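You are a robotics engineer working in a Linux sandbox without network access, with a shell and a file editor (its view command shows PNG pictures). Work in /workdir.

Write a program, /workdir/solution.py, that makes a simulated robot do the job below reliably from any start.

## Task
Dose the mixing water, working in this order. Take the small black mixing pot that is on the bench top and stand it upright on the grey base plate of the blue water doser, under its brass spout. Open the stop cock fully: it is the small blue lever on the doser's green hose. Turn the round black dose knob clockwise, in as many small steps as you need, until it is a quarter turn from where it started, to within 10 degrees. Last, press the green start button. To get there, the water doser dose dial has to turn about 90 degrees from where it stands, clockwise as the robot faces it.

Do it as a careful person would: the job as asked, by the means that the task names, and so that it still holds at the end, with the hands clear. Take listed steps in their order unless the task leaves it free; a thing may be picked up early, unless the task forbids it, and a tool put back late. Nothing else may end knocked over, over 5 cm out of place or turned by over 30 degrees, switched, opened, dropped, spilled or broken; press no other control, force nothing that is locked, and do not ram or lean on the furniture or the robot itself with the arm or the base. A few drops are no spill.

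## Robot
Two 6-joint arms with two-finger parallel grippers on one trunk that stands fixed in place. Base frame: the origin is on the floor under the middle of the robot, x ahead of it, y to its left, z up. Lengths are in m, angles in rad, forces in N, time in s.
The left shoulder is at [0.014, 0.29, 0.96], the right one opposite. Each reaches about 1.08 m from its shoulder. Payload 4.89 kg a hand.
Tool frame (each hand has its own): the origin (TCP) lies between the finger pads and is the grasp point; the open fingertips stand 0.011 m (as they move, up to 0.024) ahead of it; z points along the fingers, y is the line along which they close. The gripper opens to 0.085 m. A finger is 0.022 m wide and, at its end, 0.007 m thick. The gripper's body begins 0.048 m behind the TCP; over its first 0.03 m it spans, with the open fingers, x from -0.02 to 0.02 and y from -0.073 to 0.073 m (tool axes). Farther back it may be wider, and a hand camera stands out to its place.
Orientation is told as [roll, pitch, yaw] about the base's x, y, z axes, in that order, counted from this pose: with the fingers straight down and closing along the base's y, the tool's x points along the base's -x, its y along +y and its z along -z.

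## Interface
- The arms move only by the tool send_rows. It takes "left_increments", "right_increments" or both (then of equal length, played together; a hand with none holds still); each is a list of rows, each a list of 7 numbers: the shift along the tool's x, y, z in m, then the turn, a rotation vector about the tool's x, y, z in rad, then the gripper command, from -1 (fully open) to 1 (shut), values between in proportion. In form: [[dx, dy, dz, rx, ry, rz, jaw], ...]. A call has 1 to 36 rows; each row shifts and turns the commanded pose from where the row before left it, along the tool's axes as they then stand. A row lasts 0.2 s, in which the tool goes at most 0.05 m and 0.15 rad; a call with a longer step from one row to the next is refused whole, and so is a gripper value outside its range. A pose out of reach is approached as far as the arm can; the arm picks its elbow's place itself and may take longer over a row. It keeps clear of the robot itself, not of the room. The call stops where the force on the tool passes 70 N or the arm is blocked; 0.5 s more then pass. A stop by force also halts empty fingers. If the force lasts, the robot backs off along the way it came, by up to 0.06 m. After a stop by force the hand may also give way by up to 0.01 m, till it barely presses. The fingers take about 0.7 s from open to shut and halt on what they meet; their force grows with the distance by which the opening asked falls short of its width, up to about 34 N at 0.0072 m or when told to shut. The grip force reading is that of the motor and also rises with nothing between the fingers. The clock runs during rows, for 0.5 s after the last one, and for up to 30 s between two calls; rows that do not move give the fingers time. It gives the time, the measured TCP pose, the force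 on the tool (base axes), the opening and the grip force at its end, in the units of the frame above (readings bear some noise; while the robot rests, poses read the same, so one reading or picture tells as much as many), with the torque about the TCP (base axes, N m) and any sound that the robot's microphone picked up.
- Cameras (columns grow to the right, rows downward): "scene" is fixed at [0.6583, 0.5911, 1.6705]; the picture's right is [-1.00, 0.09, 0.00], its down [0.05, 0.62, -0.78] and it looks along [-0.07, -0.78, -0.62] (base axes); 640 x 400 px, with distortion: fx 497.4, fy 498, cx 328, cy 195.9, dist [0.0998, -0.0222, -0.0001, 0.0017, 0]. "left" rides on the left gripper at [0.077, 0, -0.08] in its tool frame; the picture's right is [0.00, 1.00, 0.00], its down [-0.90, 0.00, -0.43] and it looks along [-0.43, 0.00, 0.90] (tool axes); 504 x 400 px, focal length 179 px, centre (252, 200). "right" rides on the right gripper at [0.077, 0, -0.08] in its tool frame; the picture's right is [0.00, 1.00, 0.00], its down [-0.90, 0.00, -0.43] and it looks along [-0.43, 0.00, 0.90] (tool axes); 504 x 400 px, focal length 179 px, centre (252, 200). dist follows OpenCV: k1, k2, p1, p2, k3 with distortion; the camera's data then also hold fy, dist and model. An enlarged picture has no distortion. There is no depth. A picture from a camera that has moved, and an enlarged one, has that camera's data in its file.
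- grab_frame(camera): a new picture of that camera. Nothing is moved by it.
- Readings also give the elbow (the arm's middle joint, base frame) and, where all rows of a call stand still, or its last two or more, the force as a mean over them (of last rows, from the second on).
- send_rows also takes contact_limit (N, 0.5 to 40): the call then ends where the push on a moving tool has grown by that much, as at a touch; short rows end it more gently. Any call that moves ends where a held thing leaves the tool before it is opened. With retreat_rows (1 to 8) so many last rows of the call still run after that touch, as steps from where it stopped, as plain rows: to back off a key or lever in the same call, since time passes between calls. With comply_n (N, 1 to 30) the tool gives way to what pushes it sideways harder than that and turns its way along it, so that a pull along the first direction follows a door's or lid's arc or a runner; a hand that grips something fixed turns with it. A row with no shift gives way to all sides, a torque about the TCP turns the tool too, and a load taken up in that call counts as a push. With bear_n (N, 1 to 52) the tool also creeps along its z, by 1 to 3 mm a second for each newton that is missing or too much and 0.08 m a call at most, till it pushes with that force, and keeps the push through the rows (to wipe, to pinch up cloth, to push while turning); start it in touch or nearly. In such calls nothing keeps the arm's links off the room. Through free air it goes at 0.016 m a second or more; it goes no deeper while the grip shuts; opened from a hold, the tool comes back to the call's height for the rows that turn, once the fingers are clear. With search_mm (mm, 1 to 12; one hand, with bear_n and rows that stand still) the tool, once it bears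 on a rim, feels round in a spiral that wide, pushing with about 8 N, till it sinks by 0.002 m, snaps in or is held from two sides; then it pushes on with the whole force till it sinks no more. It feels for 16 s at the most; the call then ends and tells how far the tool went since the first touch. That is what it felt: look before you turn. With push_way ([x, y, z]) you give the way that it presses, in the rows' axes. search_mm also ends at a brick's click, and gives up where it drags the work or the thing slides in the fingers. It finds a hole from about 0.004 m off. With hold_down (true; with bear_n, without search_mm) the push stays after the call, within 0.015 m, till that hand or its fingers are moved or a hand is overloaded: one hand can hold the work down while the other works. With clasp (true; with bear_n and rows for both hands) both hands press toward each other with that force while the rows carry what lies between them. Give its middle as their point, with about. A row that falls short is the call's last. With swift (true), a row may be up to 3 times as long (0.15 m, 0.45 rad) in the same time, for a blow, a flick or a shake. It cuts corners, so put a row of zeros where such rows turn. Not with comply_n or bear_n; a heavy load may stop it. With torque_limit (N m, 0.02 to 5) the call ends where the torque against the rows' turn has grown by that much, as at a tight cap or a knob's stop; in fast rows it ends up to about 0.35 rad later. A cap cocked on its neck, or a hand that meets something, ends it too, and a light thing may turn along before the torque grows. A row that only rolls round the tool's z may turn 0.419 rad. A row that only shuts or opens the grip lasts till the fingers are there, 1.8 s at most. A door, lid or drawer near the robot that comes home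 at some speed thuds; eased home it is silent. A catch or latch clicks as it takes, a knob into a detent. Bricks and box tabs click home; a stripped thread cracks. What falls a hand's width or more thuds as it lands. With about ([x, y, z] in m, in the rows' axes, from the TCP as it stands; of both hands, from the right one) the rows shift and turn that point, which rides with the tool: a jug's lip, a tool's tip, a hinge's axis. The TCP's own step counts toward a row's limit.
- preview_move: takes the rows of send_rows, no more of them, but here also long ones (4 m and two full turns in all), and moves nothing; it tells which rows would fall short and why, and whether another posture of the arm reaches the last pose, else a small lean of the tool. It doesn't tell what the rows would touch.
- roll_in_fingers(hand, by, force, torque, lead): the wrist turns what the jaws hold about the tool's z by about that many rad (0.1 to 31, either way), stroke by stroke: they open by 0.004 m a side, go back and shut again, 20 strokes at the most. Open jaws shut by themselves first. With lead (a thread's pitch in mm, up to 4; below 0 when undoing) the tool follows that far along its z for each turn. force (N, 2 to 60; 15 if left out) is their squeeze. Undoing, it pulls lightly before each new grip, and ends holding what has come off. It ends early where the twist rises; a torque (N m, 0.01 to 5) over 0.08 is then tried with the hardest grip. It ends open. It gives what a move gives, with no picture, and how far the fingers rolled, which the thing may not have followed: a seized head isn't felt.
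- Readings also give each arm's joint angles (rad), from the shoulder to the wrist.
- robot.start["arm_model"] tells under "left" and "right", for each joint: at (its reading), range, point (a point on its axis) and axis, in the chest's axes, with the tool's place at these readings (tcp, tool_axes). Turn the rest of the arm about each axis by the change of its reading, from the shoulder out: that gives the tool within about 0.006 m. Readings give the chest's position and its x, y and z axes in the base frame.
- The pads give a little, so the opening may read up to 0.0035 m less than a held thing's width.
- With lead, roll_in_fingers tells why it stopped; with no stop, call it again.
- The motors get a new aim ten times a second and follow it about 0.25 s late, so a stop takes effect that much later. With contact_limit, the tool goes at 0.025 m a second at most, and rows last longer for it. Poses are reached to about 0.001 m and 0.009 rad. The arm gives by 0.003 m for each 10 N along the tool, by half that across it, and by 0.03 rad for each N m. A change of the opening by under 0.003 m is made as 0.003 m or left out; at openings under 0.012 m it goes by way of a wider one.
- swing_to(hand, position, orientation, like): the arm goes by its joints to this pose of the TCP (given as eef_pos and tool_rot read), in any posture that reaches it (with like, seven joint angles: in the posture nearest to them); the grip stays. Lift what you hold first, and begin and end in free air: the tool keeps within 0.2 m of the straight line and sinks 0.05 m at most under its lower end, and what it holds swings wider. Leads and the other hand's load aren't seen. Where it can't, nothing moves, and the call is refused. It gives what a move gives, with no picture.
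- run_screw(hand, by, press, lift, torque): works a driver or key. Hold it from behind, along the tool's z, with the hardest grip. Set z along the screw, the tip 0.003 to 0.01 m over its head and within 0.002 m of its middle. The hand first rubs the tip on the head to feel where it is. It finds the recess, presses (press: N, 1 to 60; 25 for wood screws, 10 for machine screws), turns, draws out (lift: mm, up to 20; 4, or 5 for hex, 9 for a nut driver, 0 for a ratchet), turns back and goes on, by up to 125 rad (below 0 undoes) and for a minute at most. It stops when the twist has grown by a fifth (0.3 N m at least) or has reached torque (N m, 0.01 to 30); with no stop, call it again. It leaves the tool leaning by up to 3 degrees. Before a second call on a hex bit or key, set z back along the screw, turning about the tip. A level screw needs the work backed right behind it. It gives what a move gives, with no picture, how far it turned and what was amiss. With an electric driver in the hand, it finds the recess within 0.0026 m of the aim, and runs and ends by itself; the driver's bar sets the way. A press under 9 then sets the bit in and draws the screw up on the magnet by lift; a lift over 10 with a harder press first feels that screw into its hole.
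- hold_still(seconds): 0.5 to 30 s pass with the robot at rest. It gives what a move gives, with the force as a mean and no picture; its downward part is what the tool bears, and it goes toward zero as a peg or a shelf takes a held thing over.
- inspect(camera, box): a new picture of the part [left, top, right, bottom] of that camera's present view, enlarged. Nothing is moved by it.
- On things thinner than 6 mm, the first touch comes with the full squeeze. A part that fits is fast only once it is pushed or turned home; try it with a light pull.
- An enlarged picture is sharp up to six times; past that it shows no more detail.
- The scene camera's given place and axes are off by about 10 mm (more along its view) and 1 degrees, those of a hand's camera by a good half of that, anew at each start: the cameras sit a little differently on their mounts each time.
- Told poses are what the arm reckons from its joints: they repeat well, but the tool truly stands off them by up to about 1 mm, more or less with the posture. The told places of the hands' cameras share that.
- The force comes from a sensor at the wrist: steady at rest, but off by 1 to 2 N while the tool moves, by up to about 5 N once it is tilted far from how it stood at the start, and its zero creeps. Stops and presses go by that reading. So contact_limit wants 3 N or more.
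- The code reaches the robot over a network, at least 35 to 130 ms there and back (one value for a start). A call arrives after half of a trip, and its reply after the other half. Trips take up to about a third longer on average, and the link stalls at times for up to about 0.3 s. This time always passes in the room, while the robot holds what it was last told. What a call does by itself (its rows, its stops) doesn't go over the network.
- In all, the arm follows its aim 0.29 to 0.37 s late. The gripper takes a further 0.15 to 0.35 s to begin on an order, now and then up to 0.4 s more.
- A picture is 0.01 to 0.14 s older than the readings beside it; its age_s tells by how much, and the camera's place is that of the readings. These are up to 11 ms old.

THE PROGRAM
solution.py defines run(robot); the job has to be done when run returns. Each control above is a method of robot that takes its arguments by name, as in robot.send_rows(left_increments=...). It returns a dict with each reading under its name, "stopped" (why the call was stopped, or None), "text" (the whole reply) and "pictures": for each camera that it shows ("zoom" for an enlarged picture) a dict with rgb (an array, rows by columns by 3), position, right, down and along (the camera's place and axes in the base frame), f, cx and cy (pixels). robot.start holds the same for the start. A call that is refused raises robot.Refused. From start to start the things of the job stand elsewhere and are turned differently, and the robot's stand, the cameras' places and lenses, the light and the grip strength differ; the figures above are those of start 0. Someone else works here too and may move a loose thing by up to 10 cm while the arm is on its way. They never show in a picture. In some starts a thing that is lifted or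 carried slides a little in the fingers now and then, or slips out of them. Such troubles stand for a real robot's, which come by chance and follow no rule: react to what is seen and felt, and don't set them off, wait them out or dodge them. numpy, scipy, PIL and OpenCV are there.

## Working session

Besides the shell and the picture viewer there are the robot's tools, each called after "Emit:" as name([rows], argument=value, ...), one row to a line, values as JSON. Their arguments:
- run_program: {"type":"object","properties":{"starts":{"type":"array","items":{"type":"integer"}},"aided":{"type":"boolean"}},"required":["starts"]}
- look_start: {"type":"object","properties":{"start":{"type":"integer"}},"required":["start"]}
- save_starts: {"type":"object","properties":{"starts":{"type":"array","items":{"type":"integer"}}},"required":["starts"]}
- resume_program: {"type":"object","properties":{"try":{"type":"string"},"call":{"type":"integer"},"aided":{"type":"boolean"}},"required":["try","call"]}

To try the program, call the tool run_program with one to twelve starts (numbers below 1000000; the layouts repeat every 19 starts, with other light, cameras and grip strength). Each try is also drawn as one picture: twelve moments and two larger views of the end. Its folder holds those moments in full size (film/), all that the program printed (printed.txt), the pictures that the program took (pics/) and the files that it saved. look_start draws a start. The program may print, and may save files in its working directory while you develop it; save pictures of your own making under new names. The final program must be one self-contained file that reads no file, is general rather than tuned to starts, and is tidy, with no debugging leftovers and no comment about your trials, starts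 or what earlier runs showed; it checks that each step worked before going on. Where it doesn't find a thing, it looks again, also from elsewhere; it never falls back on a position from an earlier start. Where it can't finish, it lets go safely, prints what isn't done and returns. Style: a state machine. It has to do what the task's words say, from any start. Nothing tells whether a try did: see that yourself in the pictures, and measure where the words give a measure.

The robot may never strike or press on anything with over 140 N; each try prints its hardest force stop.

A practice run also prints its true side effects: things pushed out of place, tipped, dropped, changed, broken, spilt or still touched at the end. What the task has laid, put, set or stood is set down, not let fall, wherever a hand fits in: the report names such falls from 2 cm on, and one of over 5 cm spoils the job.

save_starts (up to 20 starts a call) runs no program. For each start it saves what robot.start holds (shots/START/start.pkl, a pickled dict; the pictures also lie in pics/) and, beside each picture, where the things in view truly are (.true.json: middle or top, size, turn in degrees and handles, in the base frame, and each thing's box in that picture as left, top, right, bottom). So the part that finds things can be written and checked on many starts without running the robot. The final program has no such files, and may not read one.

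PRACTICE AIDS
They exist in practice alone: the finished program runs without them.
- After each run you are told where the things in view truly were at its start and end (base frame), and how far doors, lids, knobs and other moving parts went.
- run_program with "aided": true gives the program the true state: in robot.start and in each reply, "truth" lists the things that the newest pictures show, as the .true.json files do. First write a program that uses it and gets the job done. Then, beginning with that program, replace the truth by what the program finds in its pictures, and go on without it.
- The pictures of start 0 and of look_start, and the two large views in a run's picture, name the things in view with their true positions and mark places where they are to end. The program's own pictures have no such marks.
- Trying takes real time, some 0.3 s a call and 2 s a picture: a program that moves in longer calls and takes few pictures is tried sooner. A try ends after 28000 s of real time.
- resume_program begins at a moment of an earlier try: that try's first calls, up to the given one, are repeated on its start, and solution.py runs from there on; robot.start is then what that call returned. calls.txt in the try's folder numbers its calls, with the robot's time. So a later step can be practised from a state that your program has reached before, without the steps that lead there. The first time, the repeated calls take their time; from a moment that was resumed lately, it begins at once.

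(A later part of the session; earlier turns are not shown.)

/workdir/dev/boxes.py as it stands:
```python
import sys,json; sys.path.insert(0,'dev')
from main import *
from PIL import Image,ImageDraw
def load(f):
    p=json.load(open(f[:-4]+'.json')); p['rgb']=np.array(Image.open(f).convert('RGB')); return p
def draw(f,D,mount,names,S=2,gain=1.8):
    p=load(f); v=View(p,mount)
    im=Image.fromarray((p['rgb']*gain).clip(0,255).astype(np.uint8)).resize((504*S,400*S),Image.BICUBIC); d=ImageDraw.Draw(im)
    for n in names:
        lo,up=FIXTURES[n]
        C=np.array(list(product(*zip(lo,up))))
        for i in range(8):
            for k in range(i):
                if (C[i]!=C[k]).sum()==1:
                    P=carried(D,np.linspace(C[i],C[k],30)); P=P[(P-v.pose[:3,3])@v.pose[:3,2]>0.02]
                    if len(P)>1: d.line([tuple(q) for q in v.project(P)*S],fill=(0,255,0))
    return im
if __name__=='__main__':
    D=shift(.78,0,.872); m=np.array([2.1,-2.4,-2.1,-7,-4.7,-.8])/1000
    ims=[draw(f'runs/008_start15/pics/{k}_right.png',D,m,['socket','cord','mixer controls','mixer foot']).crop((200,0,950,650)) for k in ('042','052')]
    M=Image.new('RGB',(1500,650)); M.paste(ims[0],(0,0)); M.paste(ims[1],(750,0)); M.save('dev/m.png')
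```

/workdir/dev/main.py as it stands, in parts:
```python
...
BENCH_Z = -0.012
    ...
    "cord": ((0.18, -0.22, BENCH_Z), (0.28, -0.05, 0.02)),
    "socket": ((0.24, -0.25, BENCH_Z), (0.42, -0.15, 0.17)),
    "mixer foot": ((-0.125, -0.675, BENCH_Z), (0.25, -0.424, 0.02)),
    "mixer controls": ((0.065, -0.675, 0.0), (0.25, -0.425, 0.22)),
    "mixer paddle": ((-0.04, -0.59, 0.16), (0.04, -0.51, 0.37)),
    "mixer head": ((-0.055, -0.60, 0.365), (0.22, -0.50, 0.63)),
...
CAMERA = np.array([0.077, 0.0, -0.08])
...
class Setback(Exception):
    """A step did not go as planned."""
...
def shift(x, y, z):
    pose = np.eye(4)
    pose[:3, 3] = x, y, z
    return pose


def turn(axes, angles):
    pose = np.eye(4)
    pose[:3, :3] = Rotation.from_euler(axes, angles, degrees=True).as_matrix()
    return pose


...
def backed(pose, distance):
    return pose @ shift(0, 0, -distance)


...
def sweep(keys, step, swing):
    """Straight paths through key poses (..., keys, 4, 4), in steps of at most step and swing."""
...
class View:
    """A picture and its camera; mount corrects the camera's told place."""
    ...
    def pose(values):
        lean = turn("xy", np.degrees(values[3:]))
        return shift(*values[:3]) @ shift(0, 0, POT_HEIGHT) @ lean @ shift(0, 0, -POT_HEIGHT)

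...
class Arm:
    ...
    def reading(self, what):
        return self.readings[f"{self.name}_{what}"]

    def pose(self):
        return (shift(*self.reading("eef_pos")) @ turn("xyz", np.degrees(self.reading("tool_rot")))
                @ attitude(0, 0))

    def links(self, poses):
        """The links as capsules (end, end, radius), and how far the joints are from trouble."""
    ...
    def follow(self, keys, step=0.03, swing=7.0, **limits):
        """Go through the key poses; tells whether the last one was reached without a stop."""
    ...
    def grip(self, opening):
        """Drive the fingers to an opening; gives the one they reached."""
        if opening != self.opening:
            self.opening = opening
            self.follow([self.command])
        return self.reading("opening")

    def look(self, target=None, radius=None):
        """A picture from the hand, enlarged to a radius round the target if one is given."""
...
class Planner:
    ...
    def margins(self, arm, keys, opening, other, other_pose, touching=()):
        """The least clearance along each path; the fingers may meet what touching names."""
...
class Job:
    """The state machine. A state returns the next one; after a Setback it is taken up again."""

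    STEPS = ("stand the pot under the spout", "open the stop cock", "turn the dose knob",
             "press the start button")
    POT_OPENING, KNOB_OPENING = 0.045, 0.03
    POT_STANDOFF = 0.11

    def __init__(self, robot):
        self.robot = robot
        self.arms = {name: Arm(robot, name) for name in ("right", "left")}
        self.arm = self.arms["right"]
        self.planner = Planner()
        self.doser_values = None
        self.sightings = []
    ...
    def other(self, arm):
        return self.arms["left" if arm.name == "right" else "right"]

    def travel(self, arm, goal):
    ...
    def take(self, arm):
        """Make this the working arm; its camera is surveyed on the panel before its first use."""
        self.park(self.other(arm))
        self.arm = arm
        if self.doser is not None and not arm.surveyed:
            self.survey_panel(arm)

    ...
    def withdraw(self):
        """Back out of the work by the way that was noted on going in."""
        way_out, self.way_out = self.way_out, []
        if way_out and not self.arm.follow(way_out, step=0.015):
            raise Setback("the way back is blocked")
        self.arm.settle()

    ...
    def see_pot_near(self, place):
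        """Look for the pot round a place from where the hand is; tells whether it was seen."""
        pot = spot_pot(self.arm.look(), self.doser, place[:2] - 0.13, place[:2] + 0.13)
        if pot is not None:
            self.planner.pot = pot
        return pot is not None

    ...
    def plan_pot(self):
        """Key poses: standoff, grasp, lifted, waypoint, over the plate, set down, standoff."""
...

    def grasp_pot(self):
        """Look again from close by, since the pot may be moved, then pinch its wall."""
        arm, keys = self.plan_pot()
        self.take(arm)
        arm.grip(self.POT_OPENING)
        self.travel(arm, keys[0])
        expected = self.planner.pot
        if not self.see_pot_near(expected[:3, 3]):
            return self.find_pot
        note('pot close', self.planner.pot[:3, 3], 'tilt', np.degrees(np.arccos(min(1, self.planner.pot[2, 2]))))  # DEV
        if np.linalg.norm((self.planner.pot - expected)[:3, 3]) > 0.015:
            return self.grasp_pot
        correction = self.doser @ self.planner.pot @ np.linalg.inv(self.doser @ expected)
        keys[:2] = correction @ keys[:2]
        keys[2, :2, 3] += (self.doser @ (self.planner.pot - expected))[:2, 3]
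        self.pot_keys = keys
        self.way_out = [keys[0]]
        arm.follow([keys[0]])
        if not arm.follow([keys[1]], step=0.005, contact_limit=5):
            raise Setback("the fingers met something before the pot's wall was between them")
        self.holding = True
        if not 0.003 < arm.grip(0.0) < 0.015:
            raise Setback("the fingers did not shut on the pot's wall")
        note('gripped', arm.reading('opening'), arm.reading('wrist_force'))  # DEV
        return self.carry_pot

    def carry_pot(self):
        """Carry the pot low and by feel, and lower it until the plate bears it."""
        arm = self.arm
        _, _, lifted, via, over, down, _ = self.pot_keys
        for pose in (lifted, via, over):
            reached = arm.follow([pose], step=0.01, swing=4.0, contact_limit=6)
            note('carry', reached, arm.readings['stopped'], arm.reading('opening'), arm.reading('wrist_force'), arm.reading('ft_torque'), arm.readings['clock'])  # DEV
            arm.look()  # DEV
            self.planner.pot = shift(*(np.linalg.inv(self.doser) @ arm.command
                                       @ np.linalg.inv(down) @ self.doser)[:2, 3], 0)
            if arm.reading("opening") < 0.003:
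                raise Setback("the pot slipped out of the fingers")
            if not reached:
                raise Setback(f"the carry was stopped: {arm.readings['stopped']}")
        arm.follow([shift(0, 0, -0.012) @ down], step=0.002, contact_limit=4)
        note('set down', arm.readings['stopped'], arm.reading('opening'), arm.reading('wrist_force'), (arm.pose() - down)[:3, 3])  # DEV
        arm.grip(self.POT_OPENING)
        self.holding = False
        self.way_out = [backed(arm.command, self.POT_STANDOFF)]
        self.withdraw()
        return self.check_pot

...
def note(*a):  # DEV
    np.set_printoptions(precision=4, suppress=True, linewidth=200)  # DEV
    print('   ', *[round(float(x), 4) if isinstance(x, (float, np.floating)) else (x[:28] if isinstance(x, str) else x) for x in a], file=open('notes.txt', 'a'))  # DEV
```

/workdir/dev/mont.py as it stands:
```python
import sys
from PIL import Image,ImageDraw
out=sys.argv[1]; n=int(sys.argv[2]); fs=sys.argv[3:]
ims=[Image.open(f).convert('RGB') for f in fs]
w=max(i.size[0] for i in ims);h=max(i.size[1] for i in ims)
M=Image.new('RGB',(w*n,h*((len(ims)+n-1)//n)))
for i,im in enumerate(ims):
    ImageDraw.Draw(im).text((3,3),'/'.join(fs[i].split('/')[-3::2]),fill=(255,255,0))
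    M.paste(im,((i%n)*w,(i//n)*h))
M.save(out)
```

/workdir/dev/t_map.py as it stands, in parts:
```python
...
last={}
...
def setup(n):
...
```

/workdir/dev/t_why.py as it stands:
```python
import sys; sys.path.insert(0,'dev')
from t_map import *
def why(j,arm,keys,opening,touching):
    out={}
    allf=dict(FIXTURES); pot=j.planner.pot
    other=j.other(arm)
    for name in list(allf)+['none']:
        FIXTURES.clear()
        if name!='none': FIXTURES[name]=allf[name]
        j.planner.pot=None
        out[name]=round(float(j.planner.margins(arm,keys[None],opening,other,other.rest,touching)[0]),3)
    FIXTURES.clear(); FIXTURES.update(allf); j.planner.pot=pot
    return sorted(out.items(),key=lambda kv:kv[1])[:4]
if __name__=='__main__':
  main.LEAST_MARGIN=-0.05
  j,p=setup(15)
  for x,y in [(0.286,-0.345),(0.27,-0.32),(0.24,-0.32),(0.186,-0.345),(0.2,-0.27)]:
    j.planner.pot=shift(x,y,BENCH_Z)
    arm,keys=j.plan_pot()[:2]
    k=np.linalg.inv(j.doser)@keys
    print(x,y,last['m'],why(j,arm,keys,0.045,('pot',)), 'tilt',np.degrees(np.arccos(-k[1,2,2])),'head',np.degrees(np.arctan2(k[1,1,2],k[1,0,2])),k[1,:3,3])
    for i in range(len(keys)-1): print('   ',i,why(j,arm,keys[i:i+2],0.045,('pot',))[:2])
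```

View /workdir/dev/m.png

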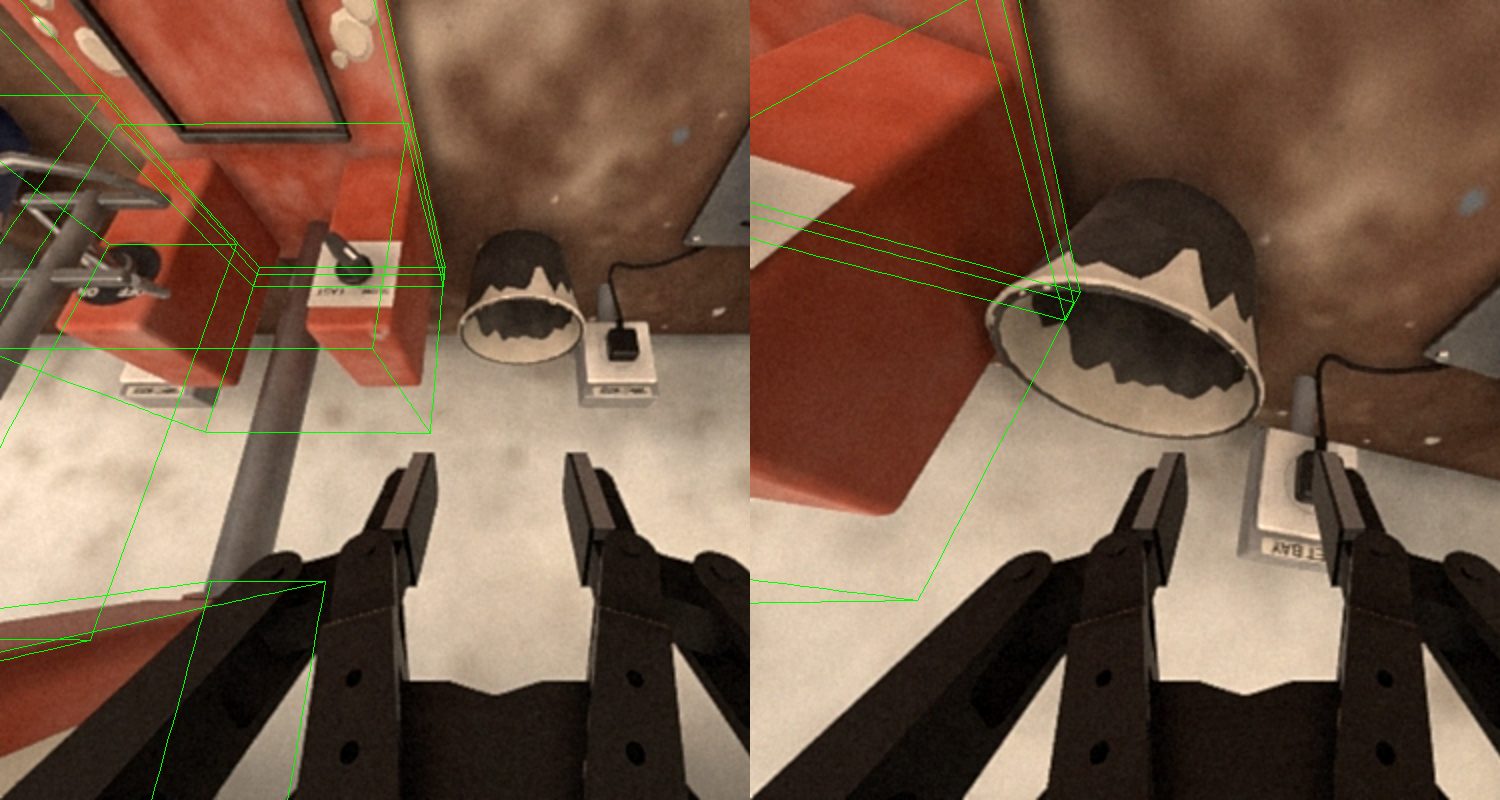

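```bash
cd /workdir; python3 - <<'E'
s=open('dev/main.py').read()
s=s.replace('''    "mixer controls": ((0.065, -0.675, 0.0), (0.25, -0.425, 0.22)),
''','''    "mixer dial": ((0.065, -0.50, 0.0), (0.21, -0.432, 0.195)),
    "mixer switch": ((0.065, -0.675, 0.0), (0.25, -0.50, 0.22)),
''')
s=s.replace('''    "socket": ((0.24, -0.25, BENCH_Z), (0.42, -0.15, 0.17)),
''','''    "plug": ((0.22, -0.22, BENCH_Z), (0.26, -0.18, 0.135)),
    "socket": ((0.245, -0.248, BENCH_Z), (0.42, -0.15, 0.175)),
''')
a=s.index('    def grasp_pot(self):'); b=s.index('    def carry_pot(self):')
s=s[:a]+'''    def grasp_pot(self):
        """Go in by stages with an eye on the pot, since it may be moved, and pinch its wall."""
        arm, keys = self.plan_pot()
        self.take(arm)
        arm.grip(self.POT_OPENING)
        self.travel(arm, keys[0])
        self.way_out = [keys[0]]
        planned = self.planner.pot
        for distance in (0.08, 0.058, 0.0):
            if not self.see_pot_near(planned[:3, 3]):
                note('pot lost', distance)  # DEV
                self.withdraw()
                return self.find_pot
            note('pot close', distance, self.planner.pot[:3, 3], 'tilt', np.degrees(np.arccos(min(1, self.planner.pot[2, 2]))))  # DEV
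            moved = self.doser @ (self.planner.pot - planned)
            if np.linalg.norm(moved[:3, 3]) > 0.012:
                self.withdraw()
                return self.grasp_pot
            grasp = shift(*moved[:3, 3]) @ keys[1]
            if not arm.follow([backed(grasp, distance)], step=0.005, contact_limit=5):
                raise Setback("the fingers met something before the pot's wall was between them")
        keys[1:3, :2, 3] += moved[:2, 3]
        self.pot_keys = keys
        self.holding = True
        if not 0.003 < arm.grip(0.0) < 0.015:
            raise Setback("the fingers did not shut on the pot's wall")
        note('gripped', arm.reading('opening'), arm.reading('wrist_force'))  # DEV
        arm.look()  # DEV
        return self.carry_pot

'''+s[b:]
s=s.replace("POT_STANDOFF = 0.11","POT_STANDOFF = 0.12")
open('dev/main.py','w').write(s)
E
python3 dev/t_why.py | grep choose | cut -c1-220; cp dev/main.py solution.py
```

```text
0.286 -0.345 ('choose', 'right', 'margin', np.float64(0.00545088587405225), 'best', np.float64(0.00545088587405225), 'rank', np.int64(11)) [('mixer dial', 0.005), ('mixer paddle', 0.006), ('mixer switch', 0.011), ('housi
0.27 -0.32 ('choose', 'right', 'margin', np.float64(0.0080261425077751), 'best', np.float64(0.008892616979862548), 'rank', np.int64(11)) [('housing', 0.008), ('buttons', 0.012), ('mixer dial', 0.012), ('mixer paddle', 0.
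0.24 -0.32 ('choose', 'right', 'margin', np.float64(0.008892616979862437), 'best', np.float64(0.008892616979862548), 'rank', np.int64(4)) [('plug', 0.009), ('mixer paddle', 0.011), ('housing', 0.013), ('spout', 0.015)] t
0.186 -0.345 ('choose', 'right', 'margin', np.float64(0.008892616979862659), 'best', np.float64(0.00889261697986277), 'rank', np.int64(3)) [('housing', 0.013), ('spout', 0.018), ('buttons', 0.026), ('plug', 0.039)] tilt 
0.2 -0.27 ('choose', 'right', 'margin', np.float64(0.008892616979862659), 'best', np.float64(0.00889261697986277), 'rank', np.int64(3)) [('housing', 0.009), ('plug', 0.009), ('spout', 0.016), ('buttons', 0.022)] tilt 35.
```

Emit:
run_program(starts=[1,2,3,4,5,6,7,13])

```text
start 1: the program ran to its end; ended at 193 s after 118 calls; force stops 0; side effects: none; picture: runs/009_start1/film.png
truly, at the start (base frame, m): mixing pot middle [0.695, -0.183, 0.915], turned 6.0 degrees; doser stand top [0.78, 0.1, 0.872], turned 180.0 degrees; water doser stop cock middle [0.828, 0.298, 1.09], turned to 0.0 degrees (shut 0.0, open 90.0); water doser dose dial middle [0.737, 0.168, 1.2], turned to 0.0 degrees (shut 0.0, open 120.0); water doser start button middle [0.74, 0.075, 1.17], slid to -0.0 (shut 0.0, open 0.005); water doser stop button middle [0.74, 0.02, 1.17], slid to -0.0 (shut 0.0, open 0.005)
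truly, at the end (base frame, m): mixing pot middle [0.782, 0.1, 0.927], turned 31.0 degrees; doser stand top [0.78, 0.1, 0.872], turned 180.0 degrees; water doser stop cock middle [0.828, 0.27, 1.061], turned to 90.0 degrees (shut 0.0, open 90.0); water doser dose dial middle [0.737, 0.168, 1.2], turned to 89.7 degrees (shut 0.0, open 120.0); water doser start button middle [0.74, 0.075, 1.17], slid to -0.0 (shut 0.0, open 0.005)
truly, parts that move: water doser stop cock turns from 0 (shut) to 90 (open) degrees: 0 at the start, 0 to 90 on the way, 90 at the end; water doser dose dial turns from 0 (shut) to 120 (open) degrees: 0 at the start, 0 to 89.7 on the way, 89.7 at the end; water doser start button slides from 0 (shut) to 5 (open) mm: -0 at the start, -0 to 4.4 on the way, -0 at the end; water doser stop button slides from 0 (shut) to 5 (open) mm: -0 at the start, -0 to -0 on the way, -0 at the end; water doser motor valve turns from 0 (shut) to 90 (open) degrees: 0 at the start, 0 to 89.5 on the way, -0 at the end; plaster mixer paddle turns from 0 (shut) to 360 (open) degrees: 0 at the start, 0 to 0 on the way, 0 at the end; plaster mixer speed dial turns from 0 (shut) to 90 (open) degrees: 0 at the start, 0 to 0 on the way, 0 at the end; plaster mixer head slides from 0 (shut) to 155 (open) mm: 0 at the start, 0 to 0 on the way, 0 at the end
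The water is dosed.

start 2: the program ran to its end; ended at 142 s after 103 calls; force stops 0; side effects: none; picture: runs/009_start2/film.png
truly, at the start (base frame, m): mixing pot middle [0.774, -0.259, 0.915], turned -35.0 degrees; doser stand top [0.78, 0.05, 0.872], turned -180.0 degrees; water doser stop cock middle [0.828, 0.249, 1.09], turned to 0.0 degrees (shut 0.0, open 90.0); water doser dose dial middle [0.737, 0.118, 1.2], turned to 0.0 degrees (shut 0.0, open 120.0); water doser start button middle [0.74, 0.025, 1.17], slid to -0.0 (shut 0.0, open 0.005); water doser stop button middle [0.74, -0.03, 1.17], slid to -0.0 (shut 0.0, open 0.005)
truly, at the end (base frame, m): mixing pot middle [0.794, -0.166, 0.915], turned -36.0 degrees; doser stand top [0.78, 0.05, 0.872], turned -180.0 degrees; water doser stop cock middle [0.828, 0.249, 1.09], turned to 0.0 degrees (shut 0.0, open 90.0); water doser dose dial middle [0.737, 0.118, 1.2], turned to 0.0 degrees (shut 0.0, open 120.0); water doser start button middle [0.74, 0.025, 1.17], slid to -0.0 (shut 0.0, open 0.005)
truly, parts that move: water doser stop cock turns from 0 (shut) to 90 (open) degrees: 0 at the start, 0 to 0 on the way, 0 at the end; water doser dose dial turns from 0 (shut) to 120 (open) degrees: 0 at the start, 0 to 0 on the way, 0 at the end; water doser start button slides from 0 (shut) to 5 (open) mm: -0 at the start, -0 to -0 on the way, -0 at the end; water doser stop button slides from 0 (shut) to 5 (open) mm: -0 at the start, -0 to -0 on the way, -0 at the end; water doser motor valve turns from 0 (shut) to 90 (open) degrees: 0 at the start, 0 to 0 on the way, 0 at the end; plaster mixer paddle turns from 0 (shut) to 360 (open) degrees: 0 at the start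, 0 to 0 on the way, 0 at the end; plaster mixer speed dial turns from 0 (shut) to 90 (open) degrees: 0 at the start, 0 to 0 on the way, 0 at the end; plaster mixer head slides from 0 (shut) to 155 (open) mm: 0 at the start, 0 to 0 on the way, 0 at the end
Not done: stand the pot under the spout; open the stop cock; turn the dose knob; press the start button

start 3: the program ran to its end; ended at 234 s after 150 calls; force stops 0; side effects: none; picture: runs/009_start3/film.png
truly, at the start (base frame, m): mixing pot middle [0.623, -0.168, 0.915], turned 126.0 degrees; doser stand top [0.78, 0.05, 0.872], turned 180.0 degrees; water doser stop cock middle [0.828, 0.248, 1.09], turned to 0.0 degrees (shut 0.0, open 90.0); water doser dose dial middle [0.737, 0.118, 1.2], turned to 0.0 degrees (shut 0.0, open 120.0); water doser start button middle [0.74, 0.025, 1.17], slid to -0.0 (shut 0.0, open 0.005); water doser stop button middle [0.74, -0.03, 1.17], slid to -0.0 (shut 0.0, open 0.005)
truly, at the end (base frame, m): mixing pot middle [0.623, -0.168, 0.915], turned 126.0 degrees; doser stand top [0.78, 0.05, 0.872], turned 180.0 degrees; water doser stop cock middle [0.828, 0.248, 1.09], turned to 0.0 degrees (shut 0.0, open 90.0); water doser dose dial middle [0.737, 0.118, 1.2], turned to 0.0 degrees (shut 0.0, open 120.0); water doser start button middle [0.74, 0.025, 1.17], slid to -0.0 (shut 0.0, open 0.005)
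truly, parts that move: water doser stop cock turns from 0 (shut) to 90 (open) degrees: 0 at the start, 0 to 0 on the way, 0 at the end; water doser dose dial turns from 0 (shut) to 120 (open) degrees: 0 at the start, 0 to 0 on the way, 0 at the end; water doser start button slides from 0 (shut) to 5 (open) mm: -0 at the start, -0 to -0 on the way, -0 at the end; water doser stop button slides from 0 (shut) to 5 (open) mm: -0 at the start, -0 to -0 on the way, -0 at the end; water doser motor valve turns from 0 (shut) to 90 (open) degrees: 0 at the start, 0 to 0 on the way, 0 at the end; plaster mixer paddle turns from 0 (shut) to 360 (open) degrees: 0 at the start, 0 to 0 on the way, 0 at the end; plaster mixer speed dial turns from 0 (shut) to 90 (open) degrees: 0 at the start, 0 to 0 on the way, 0 at the end; plaster mixer head slides from 0 (shut) to 155 (open) mm: 0 at the start, 0 to 0 on the way, 0 at the end
find_pot: the pot is not in sight
find_pot: the pot is not in sight
find_pot: the pot is not in sight
find_pot: the pot is not in sight
find_pot: the pot is not in sight
find_pot: the pot is not in sight
find_pot: the pot is not in sight
find_pot: the pot is not in sight
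Not done: stand the pot under the spout; open the stop cock; turn the dose knob; press the start button

start 4: the program ran to its end; ended at 188 s after 113 calls; force stops 0; side effects: none; picture: runs/009_start4/film.png
truly, at the start (base frame, m): mixing pot middle [0.771, -0.144, 0.915], turned 124.0 degrees; doser stand top [0.78, 0.1, 0.872], turned 180.0 degrees; water doser stop cock middle [0.828, 0.298, 1.09], turned to 0.0 degrees (shut 0.0, open 90.0); water doser dose dial middle [0.737, 0.168, 1.2], turned to 0.0 degrees (shut 0.0, open 120.0); water doser start button middle [0.74, 0.075, 1.17], slid to -0.0 (shut 0.0, open 0.005); water doser stop button middle [0.74, 0.02, 1.17], slid to -0.0 (shut 0.0, open 0.005)
truly, at the end (base frame, m): mixing pot middle [0.78, 0.099, 0.927], turned 172.0 degrees; water doser stop cock middle [0.828, 0.27, 1.061], turned to 90.0 degrees (shut 0.0, open 90.0); water doser dose dial middle [0.737, 0.168, 1.2], turned to 91.2 degrees (shut 0.0, open 120.0); water doser start button middle [0.74, 0.075, 1.17], slid to -0.0 (shut 0.0, open 0.005)
truly, parts that move: water doser stop cock turns from 0 (shut) to 90 (open) degrees: 0 at the start, 0 to 90 on the way, 90 at the end; water doser dose dial turns from 0 (shut) to 120 (open) degrees: 0 at the start, 0 to 91.2 on the way, 91.2 at the end; water doser start button slides from 0 (shut) to 5 (open) mm: -0 at the start, -0 to 4.4 on the way, -0 at the end; water doser stop button slides from 0 (shut) to 5 (open) mm: -0 at the start, -0 to -0 on the way, -0 at the end; water doser motor valve turns from 0 (shut) to 90 (open) degrees: 0 at the start, 0 to 89.5 on the way, -0 at the end; plaster mixer paddle turns from 0 (shut) to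 360 (open) degrees: 0 at the start, 0 to 0 on the way, 0 at the end; plaster mixer speed dial turns from 0 (shut) to 90 (open) degrees: 0 at the start, 0 to 0 on the way, 0 at the end; plaster mixer head slides from 0 (shut) to 155 (open) mm: 0 at the start, 0 to 0 on the way, 0 at the end
The water is dosed.

start 5: the program ran to its end; ended at 186 s after 108 calls; force stops 0; side effects: none; picture: runs/009_start5/film.png
truly, at the start (base frame, m): mixing pot middle [0.765, -0.246, 0.915], turned -84.0 degrees; doser stand top [0.83, 0.1, 0.872], turned 180.0 degrees; water doser stop cock middle [0.878, 0.298, 1.09], turned to 0.0 degrees (shut 0.0, open 90.0); water doser dose dial middle [0.787, 0.168, 1.2], turned to 0.0 degrees (shut 0.0, open 120.0); water doser start button middle [0.79, 0.075, 1.17], slid to -0.0 (shut 0.0, open 0.005); water doser stop button middle [0.79, 0.02, 1.17], slid to -0.0 (shut 0.0, open 0.005)
truly, at the end (base frame, m): mixing pot middle [0.832, 0.101, 0.927], turned -57.0 degrees; water doser stop cock middle [0.878, 0.27, 1.061], turned to 90.0 degrees (shut 0.0, open 90.0); water doser dose dial middle [0.787, 0.168, 1.2], turned to 88.7 degrees (shut 0.0, open 120.0); water doser start button middle [0.79, 0.075, 1.17], slid to -0.0 (shut 0.0, open 0.005)
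truly, parts that move: water doser stop cock turns from 0 (shut) to 90 (open) degrees: 0 at the start, 0 to 90 on the way, 90 at the end; water doser dose dial turns from 0 (shut) to 120 (open) degrees: 0 at the start, 0 to 88.7 on the way, 88.7 at the end; water doser start button slides from 0 (shut) to 5 (open) mm: -0 at the start, -0 to 4.5 on the way, -0 at the end; water doser stop button slides from 0 (shut) to 5 (open) mm: -0 at the start, -0 to -0 on the way, -0 at the end; water doser motor valve turns from 0 (shut) to 90 (open) degrees: 0 at the start, 0 to 89.5 on the way, -0 at the end; plaster mixer paddle turns from 0 (shut) to 360 (open) degrees: 0 at the start, 0 to 0 on the way, 0 at the end; plaster mixer speed dial turns from 0 (shut) to 90 (open) degrees: 0 at the start, 0 to 0 on the way, 0 at the end; plaster mixer head slides from 0 (shut) to 155 (open) mm: 0 at the start, 0 to 0 on the way, 0 at the end
The water is dosed.

start 6: the program ran to its end; ended at 216 s after 134 calls; force stops 0; side effects: none; picture: runs/009_start6/film.png
truly, at the start (base frame, m): mixing pot middle [0.68, -0.235, 0.915], turned -36.0 degrees; doser stand top [0.83, 0.05, 0.872], turned 180.0 degrees; water doser stop cock middle [0.878, 0.248, 1.09], turned to 0.0 degrees (shut 0.0, open 90.0); water doser dose dial middle [0.787, 0.118, 1.2], turned to 0.0 degrees (shut 0.0, open 120.0); water doser start button middle [0.79, 0.025, 1.17], slid to -0.0 (shut 0.0, open 0.005)
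truly, at the end (base frame, m): mixing pot middle [0.831, 0.049, 0.927], turned -13.0 degrees; water doser stop cock middle [0.878, 0.22, 1.061], turned to 90.0 degrees (shut 0.0, open 90.0); water doser dose dial middle [0.787, 0.118, 1.2], turned to 90.4 degrees (shut 0.0, open 120.0); water doser start button middle [0.79, 0.025, 1.17], slid to -0.0 (shut 0.0, open 0.005)
truly, parts that move: water doser stop cock turns from 0 (shut) to 90 (open) degrees: 0 at the start, 0 to 90 on the way, 90 at the end; water doser dose dial turns from 0 (shut) to 120 (open) degrees: 0 at the start, 0 to 90.4 on the way, 90.4 at the end; water doser start button slides from 0 (shut) to 5 (open) mm: -0 at the start, -0 to 4.5 on the way, -0 at the end; water doser stop button slides from 0 (shut) to 5 (open) mm: -0 at the start, -0 to -0 on the way, -0 at the end; water doser motor valve turns from 0 (shut) to 90 (open) degrees: 0 at the start, 0 to 89.5 on the way, -0 at the end; plaster mixer paddle turns from 0 (shut) to 360 (open) degrees: 0 at the start, 0 to 0 on the way, 0 at the end; plaster mixer speed dial turns from 0 (shut) to 90 (open) degrees: 0 at the start, 0 to 0 on the way, 0 at the end; plaster mixer head slides from 0 (shut) to 155 (open) mm: 0 at the start, 0 to 0 on the way, 0 at the end
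The water is dosed.

start 7: the program ran to its end; ended at 167 s after 117 calls; force stops 0; side effects: none; picture: runs/009_start7/film.png
truly, at the start (base frame, m): mixing pot middle [0.764, -0.225, 0.915], turned -129.0 degrees; doser stand top [0.78, 0.0, 0.872], turned 180.0 degrees; water doser stop cock middle [0.828, 0.198, 1.09], turned to 0.0 degrees (shut 0.0, open 90.0); water doser dose dial middle [0.737, 0.068, 1.2], turned to 0.0 degrees (shut 0.0, open 120.0); water doser start button middle [0.74, -0.025, 1.17], slid to -0.0 (shut 0.0, open 0.005); water doser stop button middle [0.74, -0.08, 1.17], slid to -0.0 (shut 0.0, open 0.005)
truly, at the end (base frame, m): mixing pot middle [0.764, -0.225, 0.915], turned -129.0 degrees; doser stand top [0.78, 0.0, 0.872], turned 180.0 degrees; water doser stop cock middle [0.828, 0.198, 1.09], turned to 0.0 degrees (shut 0.0, open 90.0); water doser dose dial middle [0.737, 0.068, 1.2], turned to 0.0 degrees (shut 0.0, open 120.0); water doser start button middle [0.74, -0.025, 1.17], slid to -0.0 (shut 0.0, open 0.005)
truly, parts that move: water doser stop cock turns from 0 (shut) to 90 (open) degrees: 0 at the start, 0 to 0 on the way, 0 at the end; water doser dose dial turns from 0 (shut) to 120 (open) degrees: 0 at the start, 0 to 0 on the way, 0 at the end; water doser start button slides from 0 (shut) to 5 (open) mm: -0 at the start, -0 to -0 on the way, -0 at the end; water doser stop button slides from 0 (shut) to 5 (open) mm: -0 at the start, -0 to -0 on the way, -0 at the end; water doser motor valve turns from 0 (shut) to 90 (open) degrees: 0 at the start, 0 to 0 on the way, 0 at the end; plaster mixer paddle turns from 0 (shut) to 360 (open) degrees: 0 at the start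, 0 to 0 on the way, 0 at the end; plaster mixer speed dial turns from 0 (shut) to 90 (open) degrees: 0 at the start, 0 to 0 on the way, 0 at the end; plaster mixer head slides from 0 (shut) to 155 (open) mm: 0 at the start, 0 to 0 on the way, 0 at the end
Not done: stand the pot under the spout; open the stop cock; turn the dose knob; press the start button

start 13: the program ran to its end; ended at 220 s after 120 calls; force stops 0; side effects: none; picture: runs/009_start13/film.png
truly, at the start (base frame, m): mixing pot middle [0.382, -0.569, 0.915], turned 166.0 degrees; doser stand top [0.658, -0.516, 0.872], turned 135.0 degrees; water doser stop cock middle [0.832, -0.409, 1.09], turned to 0.0 degrees (shut 0.0, open 90.0); water doser dose dial middle [0.675, -0.438, 1.2], turned to 0.0 degrees (shut 0.0, open 120.0); water doser start button middle [0.612, -0.506, 1.17], slid to -0.0 (shut 0.0, open 0.005); water doser stop button middle [0.573, -0.545, 1.17], slid to -0.0 (shut 0.0, open 0.005); water doser motor valve middle [0.714, -0.573, 1.277], turned to 0.0 degrees (shut 0.0, open 90.0)
truly, at the end (base frame, m): mixing pot middle [0.382, -0.569, 0.915], turned 166.0 degrees; doser stand top [0.658, -0.516, 0.872], turned 135.0 degrees; water doser stop cock middle [0.832, -0.409, 1.09], turned to 0.0 degrees (shut 0.0, open 90.0); water doser dose dial middle [0.675, -0.438, 1.2], turned to 0.0 degrees (shut 0.0, open 120.0); water doser start button middle [0.612, -0.506, 1.17], slid to -0.0 (shut 0.0, open 0.005); water doser stop button middle [0.573, -0.545, 1.17], slid to -0.0 (shut 0.0, open 0.005); water doser motor valve middle [0.714, -0.573, 1.277], turned to 0.0 degrees (shut 0.0, open 90.0)
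truly, parts that move: water doser stop cock turns from 0 (shut) to 90 (open) degrees: 0 at the start, 0 to 0 on the way, 0 at the end; water doser dose dial turns from 0 (shut) to 120 (open) degrees: 0 at the start, 0 to 0 on the way, 0 at the end; water doser start button slides from 0 (shut) to 5 (open) mm: -0 at the start, -0 to -0 on the way, -0 at the end; water doser stop button slides from 0 (shut) to 5 (open) mm: -0 at the start, -0 to -0 on the way, -0 at the end; water doser motor valve turns from 0 (shut) to 90 (open) degrees: 0 at the start, 0 to 0 on the way, 0 at the end; plaster mixer paddle turns from 0 (shut) to 360 (open) degrees: 0 at the start, 0 to 0 on the way, 0 at the end; plaster mixer speed dial turns from 0 (shut) to 90 (open) degrees: 0 at the start, 0 to 0 on the way, 0 at the end; plaster mixer head slides from 0 (shut) to 155 (open) mm: 0 at the start, 0 to 0 on the way, 0 at the end
grasp_pot: no free way for the right arm
grasp_pot: no free way for the right arm
grasp_pot: no free way for the right arm
grasp_pot: no free way for the right arm
find_pot: the pot is not in sight
grasp_pot: no free way for the right arm
find_pot: the pot is not in sight
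find_pot: the pot is not in sight
Not done: stand the pot under the spout; open the stop cock; turn the dose knob; press the start button
```

```bash
cd /workdir; for s in 2 3 7 13; do echo == $s; grep -v 'choose' runs/009_start$s/notes.txt | cut -c1-110 | head -16; done; for s in 1 4 5 6; do echo == $s; grep -E 'pot |gripped|carry|set down' runs/009_start$s/notes.txt | grep -v knob| cut -c1-110 ; done
```

```text
== 2
    rough doser [ 0.7725  0.0464  0.8671 -0.0457]
    fit [0.7801 0.0498 0.8723] -0.1258 [-2.5944  7.8583 -2.3559 -0.3525  1.1427 -2.498   0.      0.      0.   
    pot [-0.0044 -0.3096 -0.0119] tilt 0.2119
    pot close 0.08 [-0.0081 -0.3071 -0.0109] tilt 0.6904
    pot close 0.058 [-0.008  -0.307  -0.0117] tilt 0.4892
    pot lost 0.0
    pot [ 0.0133 -0.2181 -0.0104] tilt 0.8747
    pot close 0.08 [ 0.0127 -0.2155 -0.0114] tilt 1.697
    pot lost 0.058
    pot [ 0.0165 -0.2163 -0.012 ] tilt 0.4392
    pot close 0.08 [ 0.0007 -0.2167 -0.0047] tilt 3.8821
    pot close 0.08 [ 0.0129 -0.2156 -0.0115] tilt 1.617
    pot close 0.08 [ 0.012  -0.2159 -0.0112] tilt 1.6725
    pot close 0.058 [ 0.0129 -0.2157 -0.012 ] tilt 1.5889
    pot lost 0.0
    pot [ 0.0176 -0.2161 -0.0126] tilt 0.3301
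== 3
    rough doser [ 0.7691  0.0485  0.8738 -0.0238]
    fit [0.7795 0.0491 0.8723] -0.013 [ 1.2945 -0.7685  2.2291 -5.7551 -5.8982 -5.0989  0.      0.      0.    
== 7
    rough doser [ 0.7696  0.0024  0.8734 -0.0303]
    fit [0.7799 0.0004 0.8725] -0.0201 [-1.9999  2.8084  3.6608 -0.104  -2.7686 -7.9874  0.      0.      0.   
    pot [-0.0146 -0.2241 -0.012 ] tilt 0.6335
    pot close 0.08 [-0.0188 -0.2235 -0.0112] tilt 1.8839
    pot close 0.058 [-0.0181 -0.224  -0.012 ] tilt 1.626
    pot lost 0.0
    pot [-0.0168 -0.224  -0.0109] tilt 0.8115
    pot close 0.08 [-0.0195 -0.2235 -0.0109] tilt 1.8871
    pot close 0.058 [-0.0181 -0.2238 -0.0119] tilt 1.5941
    pot lost 0.0
    pot [-0.016  -0.2235 -0.0113] tilt 0.9107
    pot close 0.08 [-0.0193 -0.2235 -0.011 ] tilt 1.7573
    pot close 0.058 [-0.0181 -0.224  -0.012 ] tilt 1.6165
    pot lost 0.0
    pot [-0.0167 -0.2235 -0.0111] tilt 0.805
    pot close 0.08 [-0.0193 -0.2236 -0.011 ] tilt 1.8579
== 13
    rough doser [ 0.6544 -0.5092  0.8711 -0.7798]
    fit [ 0.6575 -0.5159  0.8721] -44.9818 [-1.073   2.608   3.7351  1.1622 -5.7234 -3.6199  0.      0.      0
    pot [-0.1596 -0.2371 -0.0105] tilt 0.7582
    pot [-0.1592 -0.237  -0.011 ] tilt 0.8278
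    pot [-0.1586 -0.2362 -0.0113] tilt 0.7702
    pot [-0.1603 -0.2383 -0.0097] tilt 0.8722
    pot [-0.1592 -0.2368 -0.0105] tilt 0.8223
== 1
    pot [-0.0879 -0.283  -0.01  ] tilt 0.4185
    pot close 0.08 [-0.0879 -0.282  -0.0112] tilt 0.6382
    pot close 0.058 [-0.0872 -0.282  -0.0121] tilt 0.4733
    pot close 0.0 [-0.0234 -0.3427 -0.0123] tilt 0.4091
    pot close 0.08 [-0.0232 -0.3439 -0.0111] tilt 0.5663
    pot close 0.058 [-0.0229 -0.3441 -0.0119] tilt 0.5022
    pot close 0.0 [-0.0227 -0.3439 -0.0124] tilt 0.512
    gripped 0.0076 [-0.2, 2.1, 1.1]
    carry True None 0.0076 [-0.5, 0.9, -0.7] [-0.02, -0.04, -0.06] 57.8
    carry True None 0.0076 [0.0, 1.5, -0.7] [-0.13, 0.01, -0.1] 65.2
    carry True None 0.0076 [-0.7, 1.1, -0.9] [-0.09, -0.07, -0.07] 72.3
    set down stopped in row 10 (right han 0.0076 [-0.6, 1.4, 0.7] [-0.0004  0.0003  0.0013]
    pot [ 0. -0.  0.] tilt 0.0
    pot [-0.001  -0.0003  0.0011] tilt 1.0191
== 4
    pot [-0.0073 -0.2426 -0.0107] tilt 0.784
    pot close 0.08 [-0.0111 -0.2417 -0.0114] tilt 0.637
    pot close 0.058 [-0.011  -0.2423 -0.0121] tilt 0.5533
    pot close 0.0 [-0.0108 -0.2422 -0.013 ] tilt 0.5156
    gripped 0.0076 [0.4, 1.7, 0.2]
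    carry True None 0.0076 [0.6, 1.0, -1.7] [-0.06, 0.08, -0.15] 47.5
    carry True None 0.0076 [0.7, 0.7, -1.3] [-0.02, 0.15, -0.1] 52.8
    carry True None 0.0076 [0.1, 0.7, -1.3] [-0.06, 0.1, -0.1] 57.7
    set down stopped in row 11 (right han 0.0076 [0.2, 0.9, 1.0] [ 0.0001  0.0001 -0.0005]
    pot [ 0. -0. -0.] tilt 0.0
    pot [-0.0024 -0.0008  0.001 ] tilt 0.8066
== 5
    pot [-0.0638 -0.3461 -0.0115] tilt 0.873
    pot close 0.08 [-0.0672 -0.345  -0.0114] tilt 1.6444
    pot close 0.058 [-0.0663 -0.3451 -0.012 ] tilt 1.5522
    pot close 0.0 [-0.0664 -0.3446 -0.0128] tilt 0.5528
    gripped 0.006 [-0.2, -1.2, 1.1]
    carry True None 0.006 [-0.5, -1.4, -0.7] [0.29, -0.04, 0.03] 45.1
    carry True None 0.006 [-0.8, -1.6, -0.3] [0.29, -0.04, 0.06] 52.6
    carry True None 0.006 [-1.2, -2.1, -0.2] [0.31, -0.07, 0.08] 60.1
    set down stopped in row 11 (right han 0.006 [-1.1, -1.0, 2.3] [ 0.0005  0.0007 -0.0004]
    pot [-0.0003  0.0007  0.0008] tilt 1.5634
    pot [0. 0. 0.] tilt 0.0
== 6
    pot [-0.1523 -0.2903 -0.0098] tilt 2.0559
    pot close 0.08 [-0.1529 -0.2838 -0.0116] tilt 0.7095
    pot close 0.058 [-0.1044 -0.2667 -0.0125] tilt 0.501
    pot close 0.08 [-0.0911 -0.2618 -0.0118] tilt 0.5669
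    pot close 0.08 [-0.0911 -0.2612 -0.0115] tilt 0.6293
    pot close 0.058 [-0.0906 -0.2611 -0.0124] tilt 0.5623
    pot close 0.0 [-0.0901 -0.2613 -0.0132] tilt 0.5159
    gripped 0.0052 [-0.4, 0.6, 1.4]
    carry True None 0.0052 [0.0, 0.6, -0.6] [0.0, 0.05, -0.04] 71.8
    carry True None 0.0052 [-0.5, 0.4, -0.2] [0.0, 0.05, -0.01] 77.7
    carry True None 0.0052 [-0.3, 0.3, 0.2] [-0.04, 0.1, -0.01] 83.5
    set down stopped in row 11 (right han 0.0048 [0.0, 0.7, 1.9] [ 0.0003  0.0002 -0.001 ]
    pot [-0.0027 -0.0011  0.0004] tilt 0.5237
    pot [-0.0047 -0.0011  0.0002] tilt 2.1403
```

```bash
cd /workdir; for s in 3 7 2 13; do ls runs/009_start$s/pics/*.png | head -16 | tr '\n' ' ' | sed 's#runs/009_start[0-9]*/pics/##g'; echo; done; grep choose runs/009_start13/notes.txt | head -12
```

```text
000_left.png 000_right.png 000_scene.png 006_right.png 009_zoom.png 013_zoom.png 016_zoom.png 020_zoom.png 027_right.png 030_right.png 034_right.png 038_right.png 042_right.png 047_right.png 051_right.png 054_right.png 
000_left.png 000_right.png 000_scene.png 006_right.png 009_zoom.png 013_zoom.png 017_zoom.png 020_zoom.png 025_right.png 029_right.png 031_right.png 034_right.png 040_right.png 044_right.png 046_right.png 049_right.png 
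000_left.png 000_right.png 000_scene.png 006_right.png 009_zoom.png 013_zoom.png 017_zoom.png 020_zoom.png 027_right.png 031_right.png 033_right.png 036_right.png 042_right.png 046_right.png 048_right.png 054_right.png 
000_left.png 000_right.png 000_scene.png 006_right.png 010_zoom.png 013_zoom.png 017_zoom.png 021_zoom.png 026_right.png 029_right.png 033_right.png 038_right.png 044_right.png 048_right.png 053_right.png 059_right.png 
    choose right margin 0.0635 best 0.0949 rank 0
    choose right margin 0.0445 best 0.076 rank 1
    choose right margin 0.0377 best 0.0787 rank 1
    choose right margin 0.0291 best 0.0291 rank 7
    choose right margin 0.0378 best 0.0803 rank 4
    choose right margin 0.0758 best 0.095 rank 0
    choose right margin 0.0735 best 0.094 rank 1
    choose right margin 0.037 best 0.0632 rank 0
    choose right margin 0.0136 best 0.0136 rank 4
    choose right margin 0.0376 best 0.0734 rank 2
    choose right margin 0.0378 best 0.0803 rank 4
    choose right margin 0.0758 best 0.095 rank 0
```

```bash
cd /workdir; python3 dev/mont.py dev/m.png 3 runs/009_start3/pics/{027,030,042}_right.png runs/009_start7/pics/{029,034}_right.png runs/009_start2/pics/036_right.png
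```

```text
(no output)
```

View /workdir/dev/m.png

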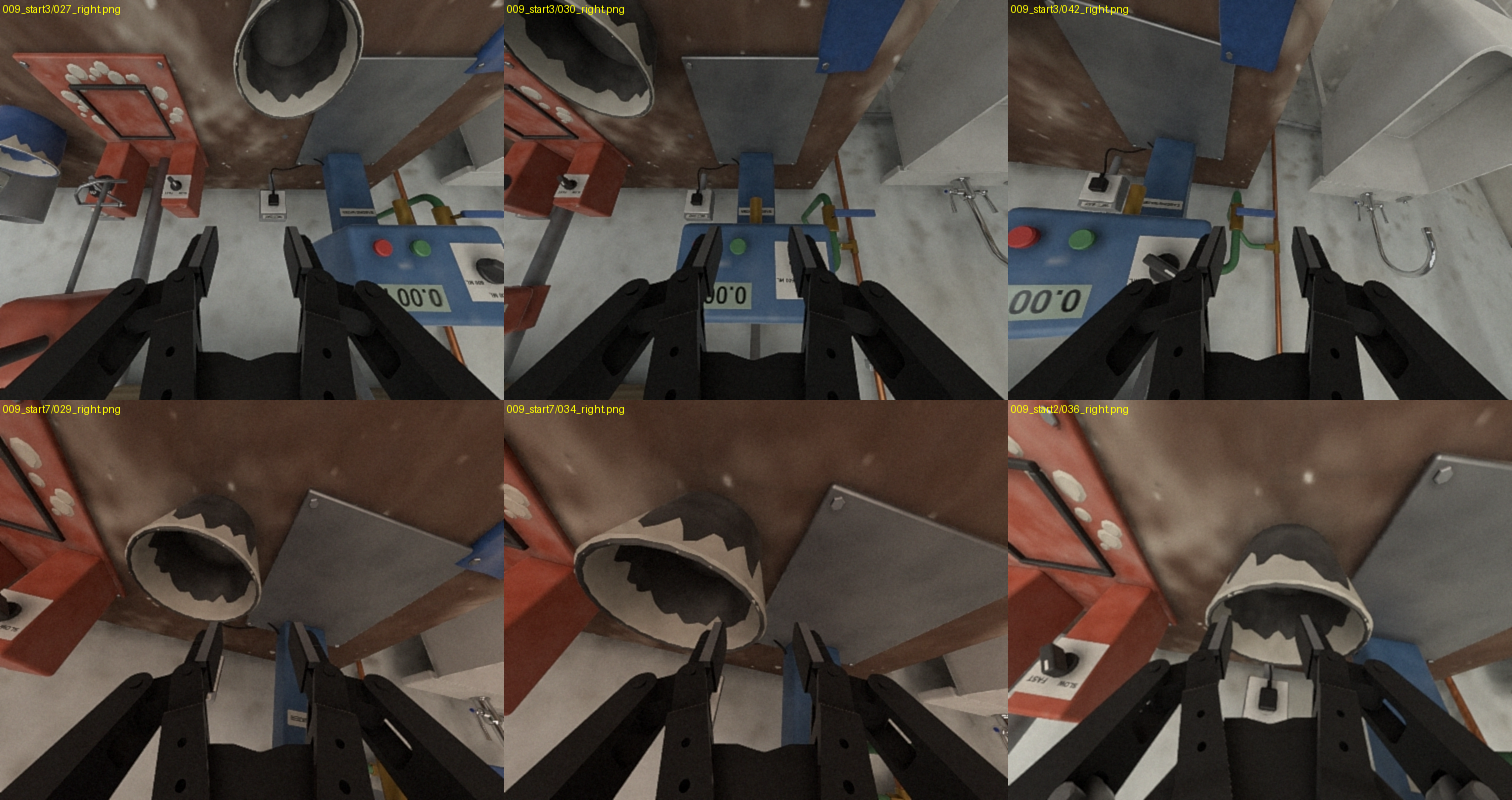

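```bash
cd /workdir; cat > /tmp/t.py <<'E'
import sys; sys.path.insert(0,'dev')
from t_why import *
from boxes import load
np.set_printoptions(precision=3,suppress=True,linewidth=200)
j,p=setup(13); j.planner.pot=shift(p[0],p[1],BENCH_Z)
arm,keys=j.plan_pot(); print(last['m'])
v=View(load('runs/009_start13/pics/029_right.png'),np.zeros(6))
tool=v.pose@np.linalg.inv(shift(*CAMERA)@turn("YZ",(-25.5,90)))
def d(P): return P[:3,3], np.degrees(Rotation.from_matrix(P[:3,:3]).as_euler('ZYZ'))
print(d(tool),d(keys[0]))
o=j.other(arm); o.command=o.rest
path=sweep([tool,keys[0]],0.03,10)
for P in path:
    c,e=arm.links(P); print(P[:3,3],round(float(e),3),'hub',c[-1][0],round(float(j.planner.margins(arm,np.array([[P,P]]),0.045,o,o.rest)[0]),3))
E
python3 /tmp/t.py; python3 dev/mont.py dev/m.png 3 runs/009_start13/pics/{026,029,033}_right.png
```

```text
('choose', 'right', 'margin', np.float64(0.013558763097327512), 'best', np.float64(0.013558763097327512), 'rank', np.int64(4))
(array([ 0.517, -0.376,  1.199]), array([-44.799, 138.03 ,   0.344])) (array([ 0.377, -0.471,  1.062]), array([-45.638, 153.969, -17.303]))
[ 0.517 -0.376  1.199] 0.085 hub [ 0.393 -0.252  1.393] 0.076
[ 0.499 -0.388  1.181] 0.088 hub [ 0.379 -0.27   1.382] 0.08
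[ 0.482 -0.4    1.164] 0.091 hub [ 0.366 -0.287  1.371] 0.084
[ 0.464 -0.412  1.147] 0.094 hub [ 0.354 -0.304  1.359] 0.088
[ 0.447 -0.424  1.13 ] 0.097 hub [ 0.342 -0.322  1.348] 0.092
[ 0.429 -0.436  1.113] 0.099 hub [ 0.33  -0.339  1.336] 0.095
[ 0.412 -0.447  1.096] 0.098 hub [ 0.318 -0.356  1.323] 0.076
[ 0.394 -0.459  1.079] 0.083 hub [ 0.307 -0.373  1.311] 0.054
[ 0.377 -0.471  1.062] 0.07 hub [ 0.296 -0.389  1.298] 0.03
```

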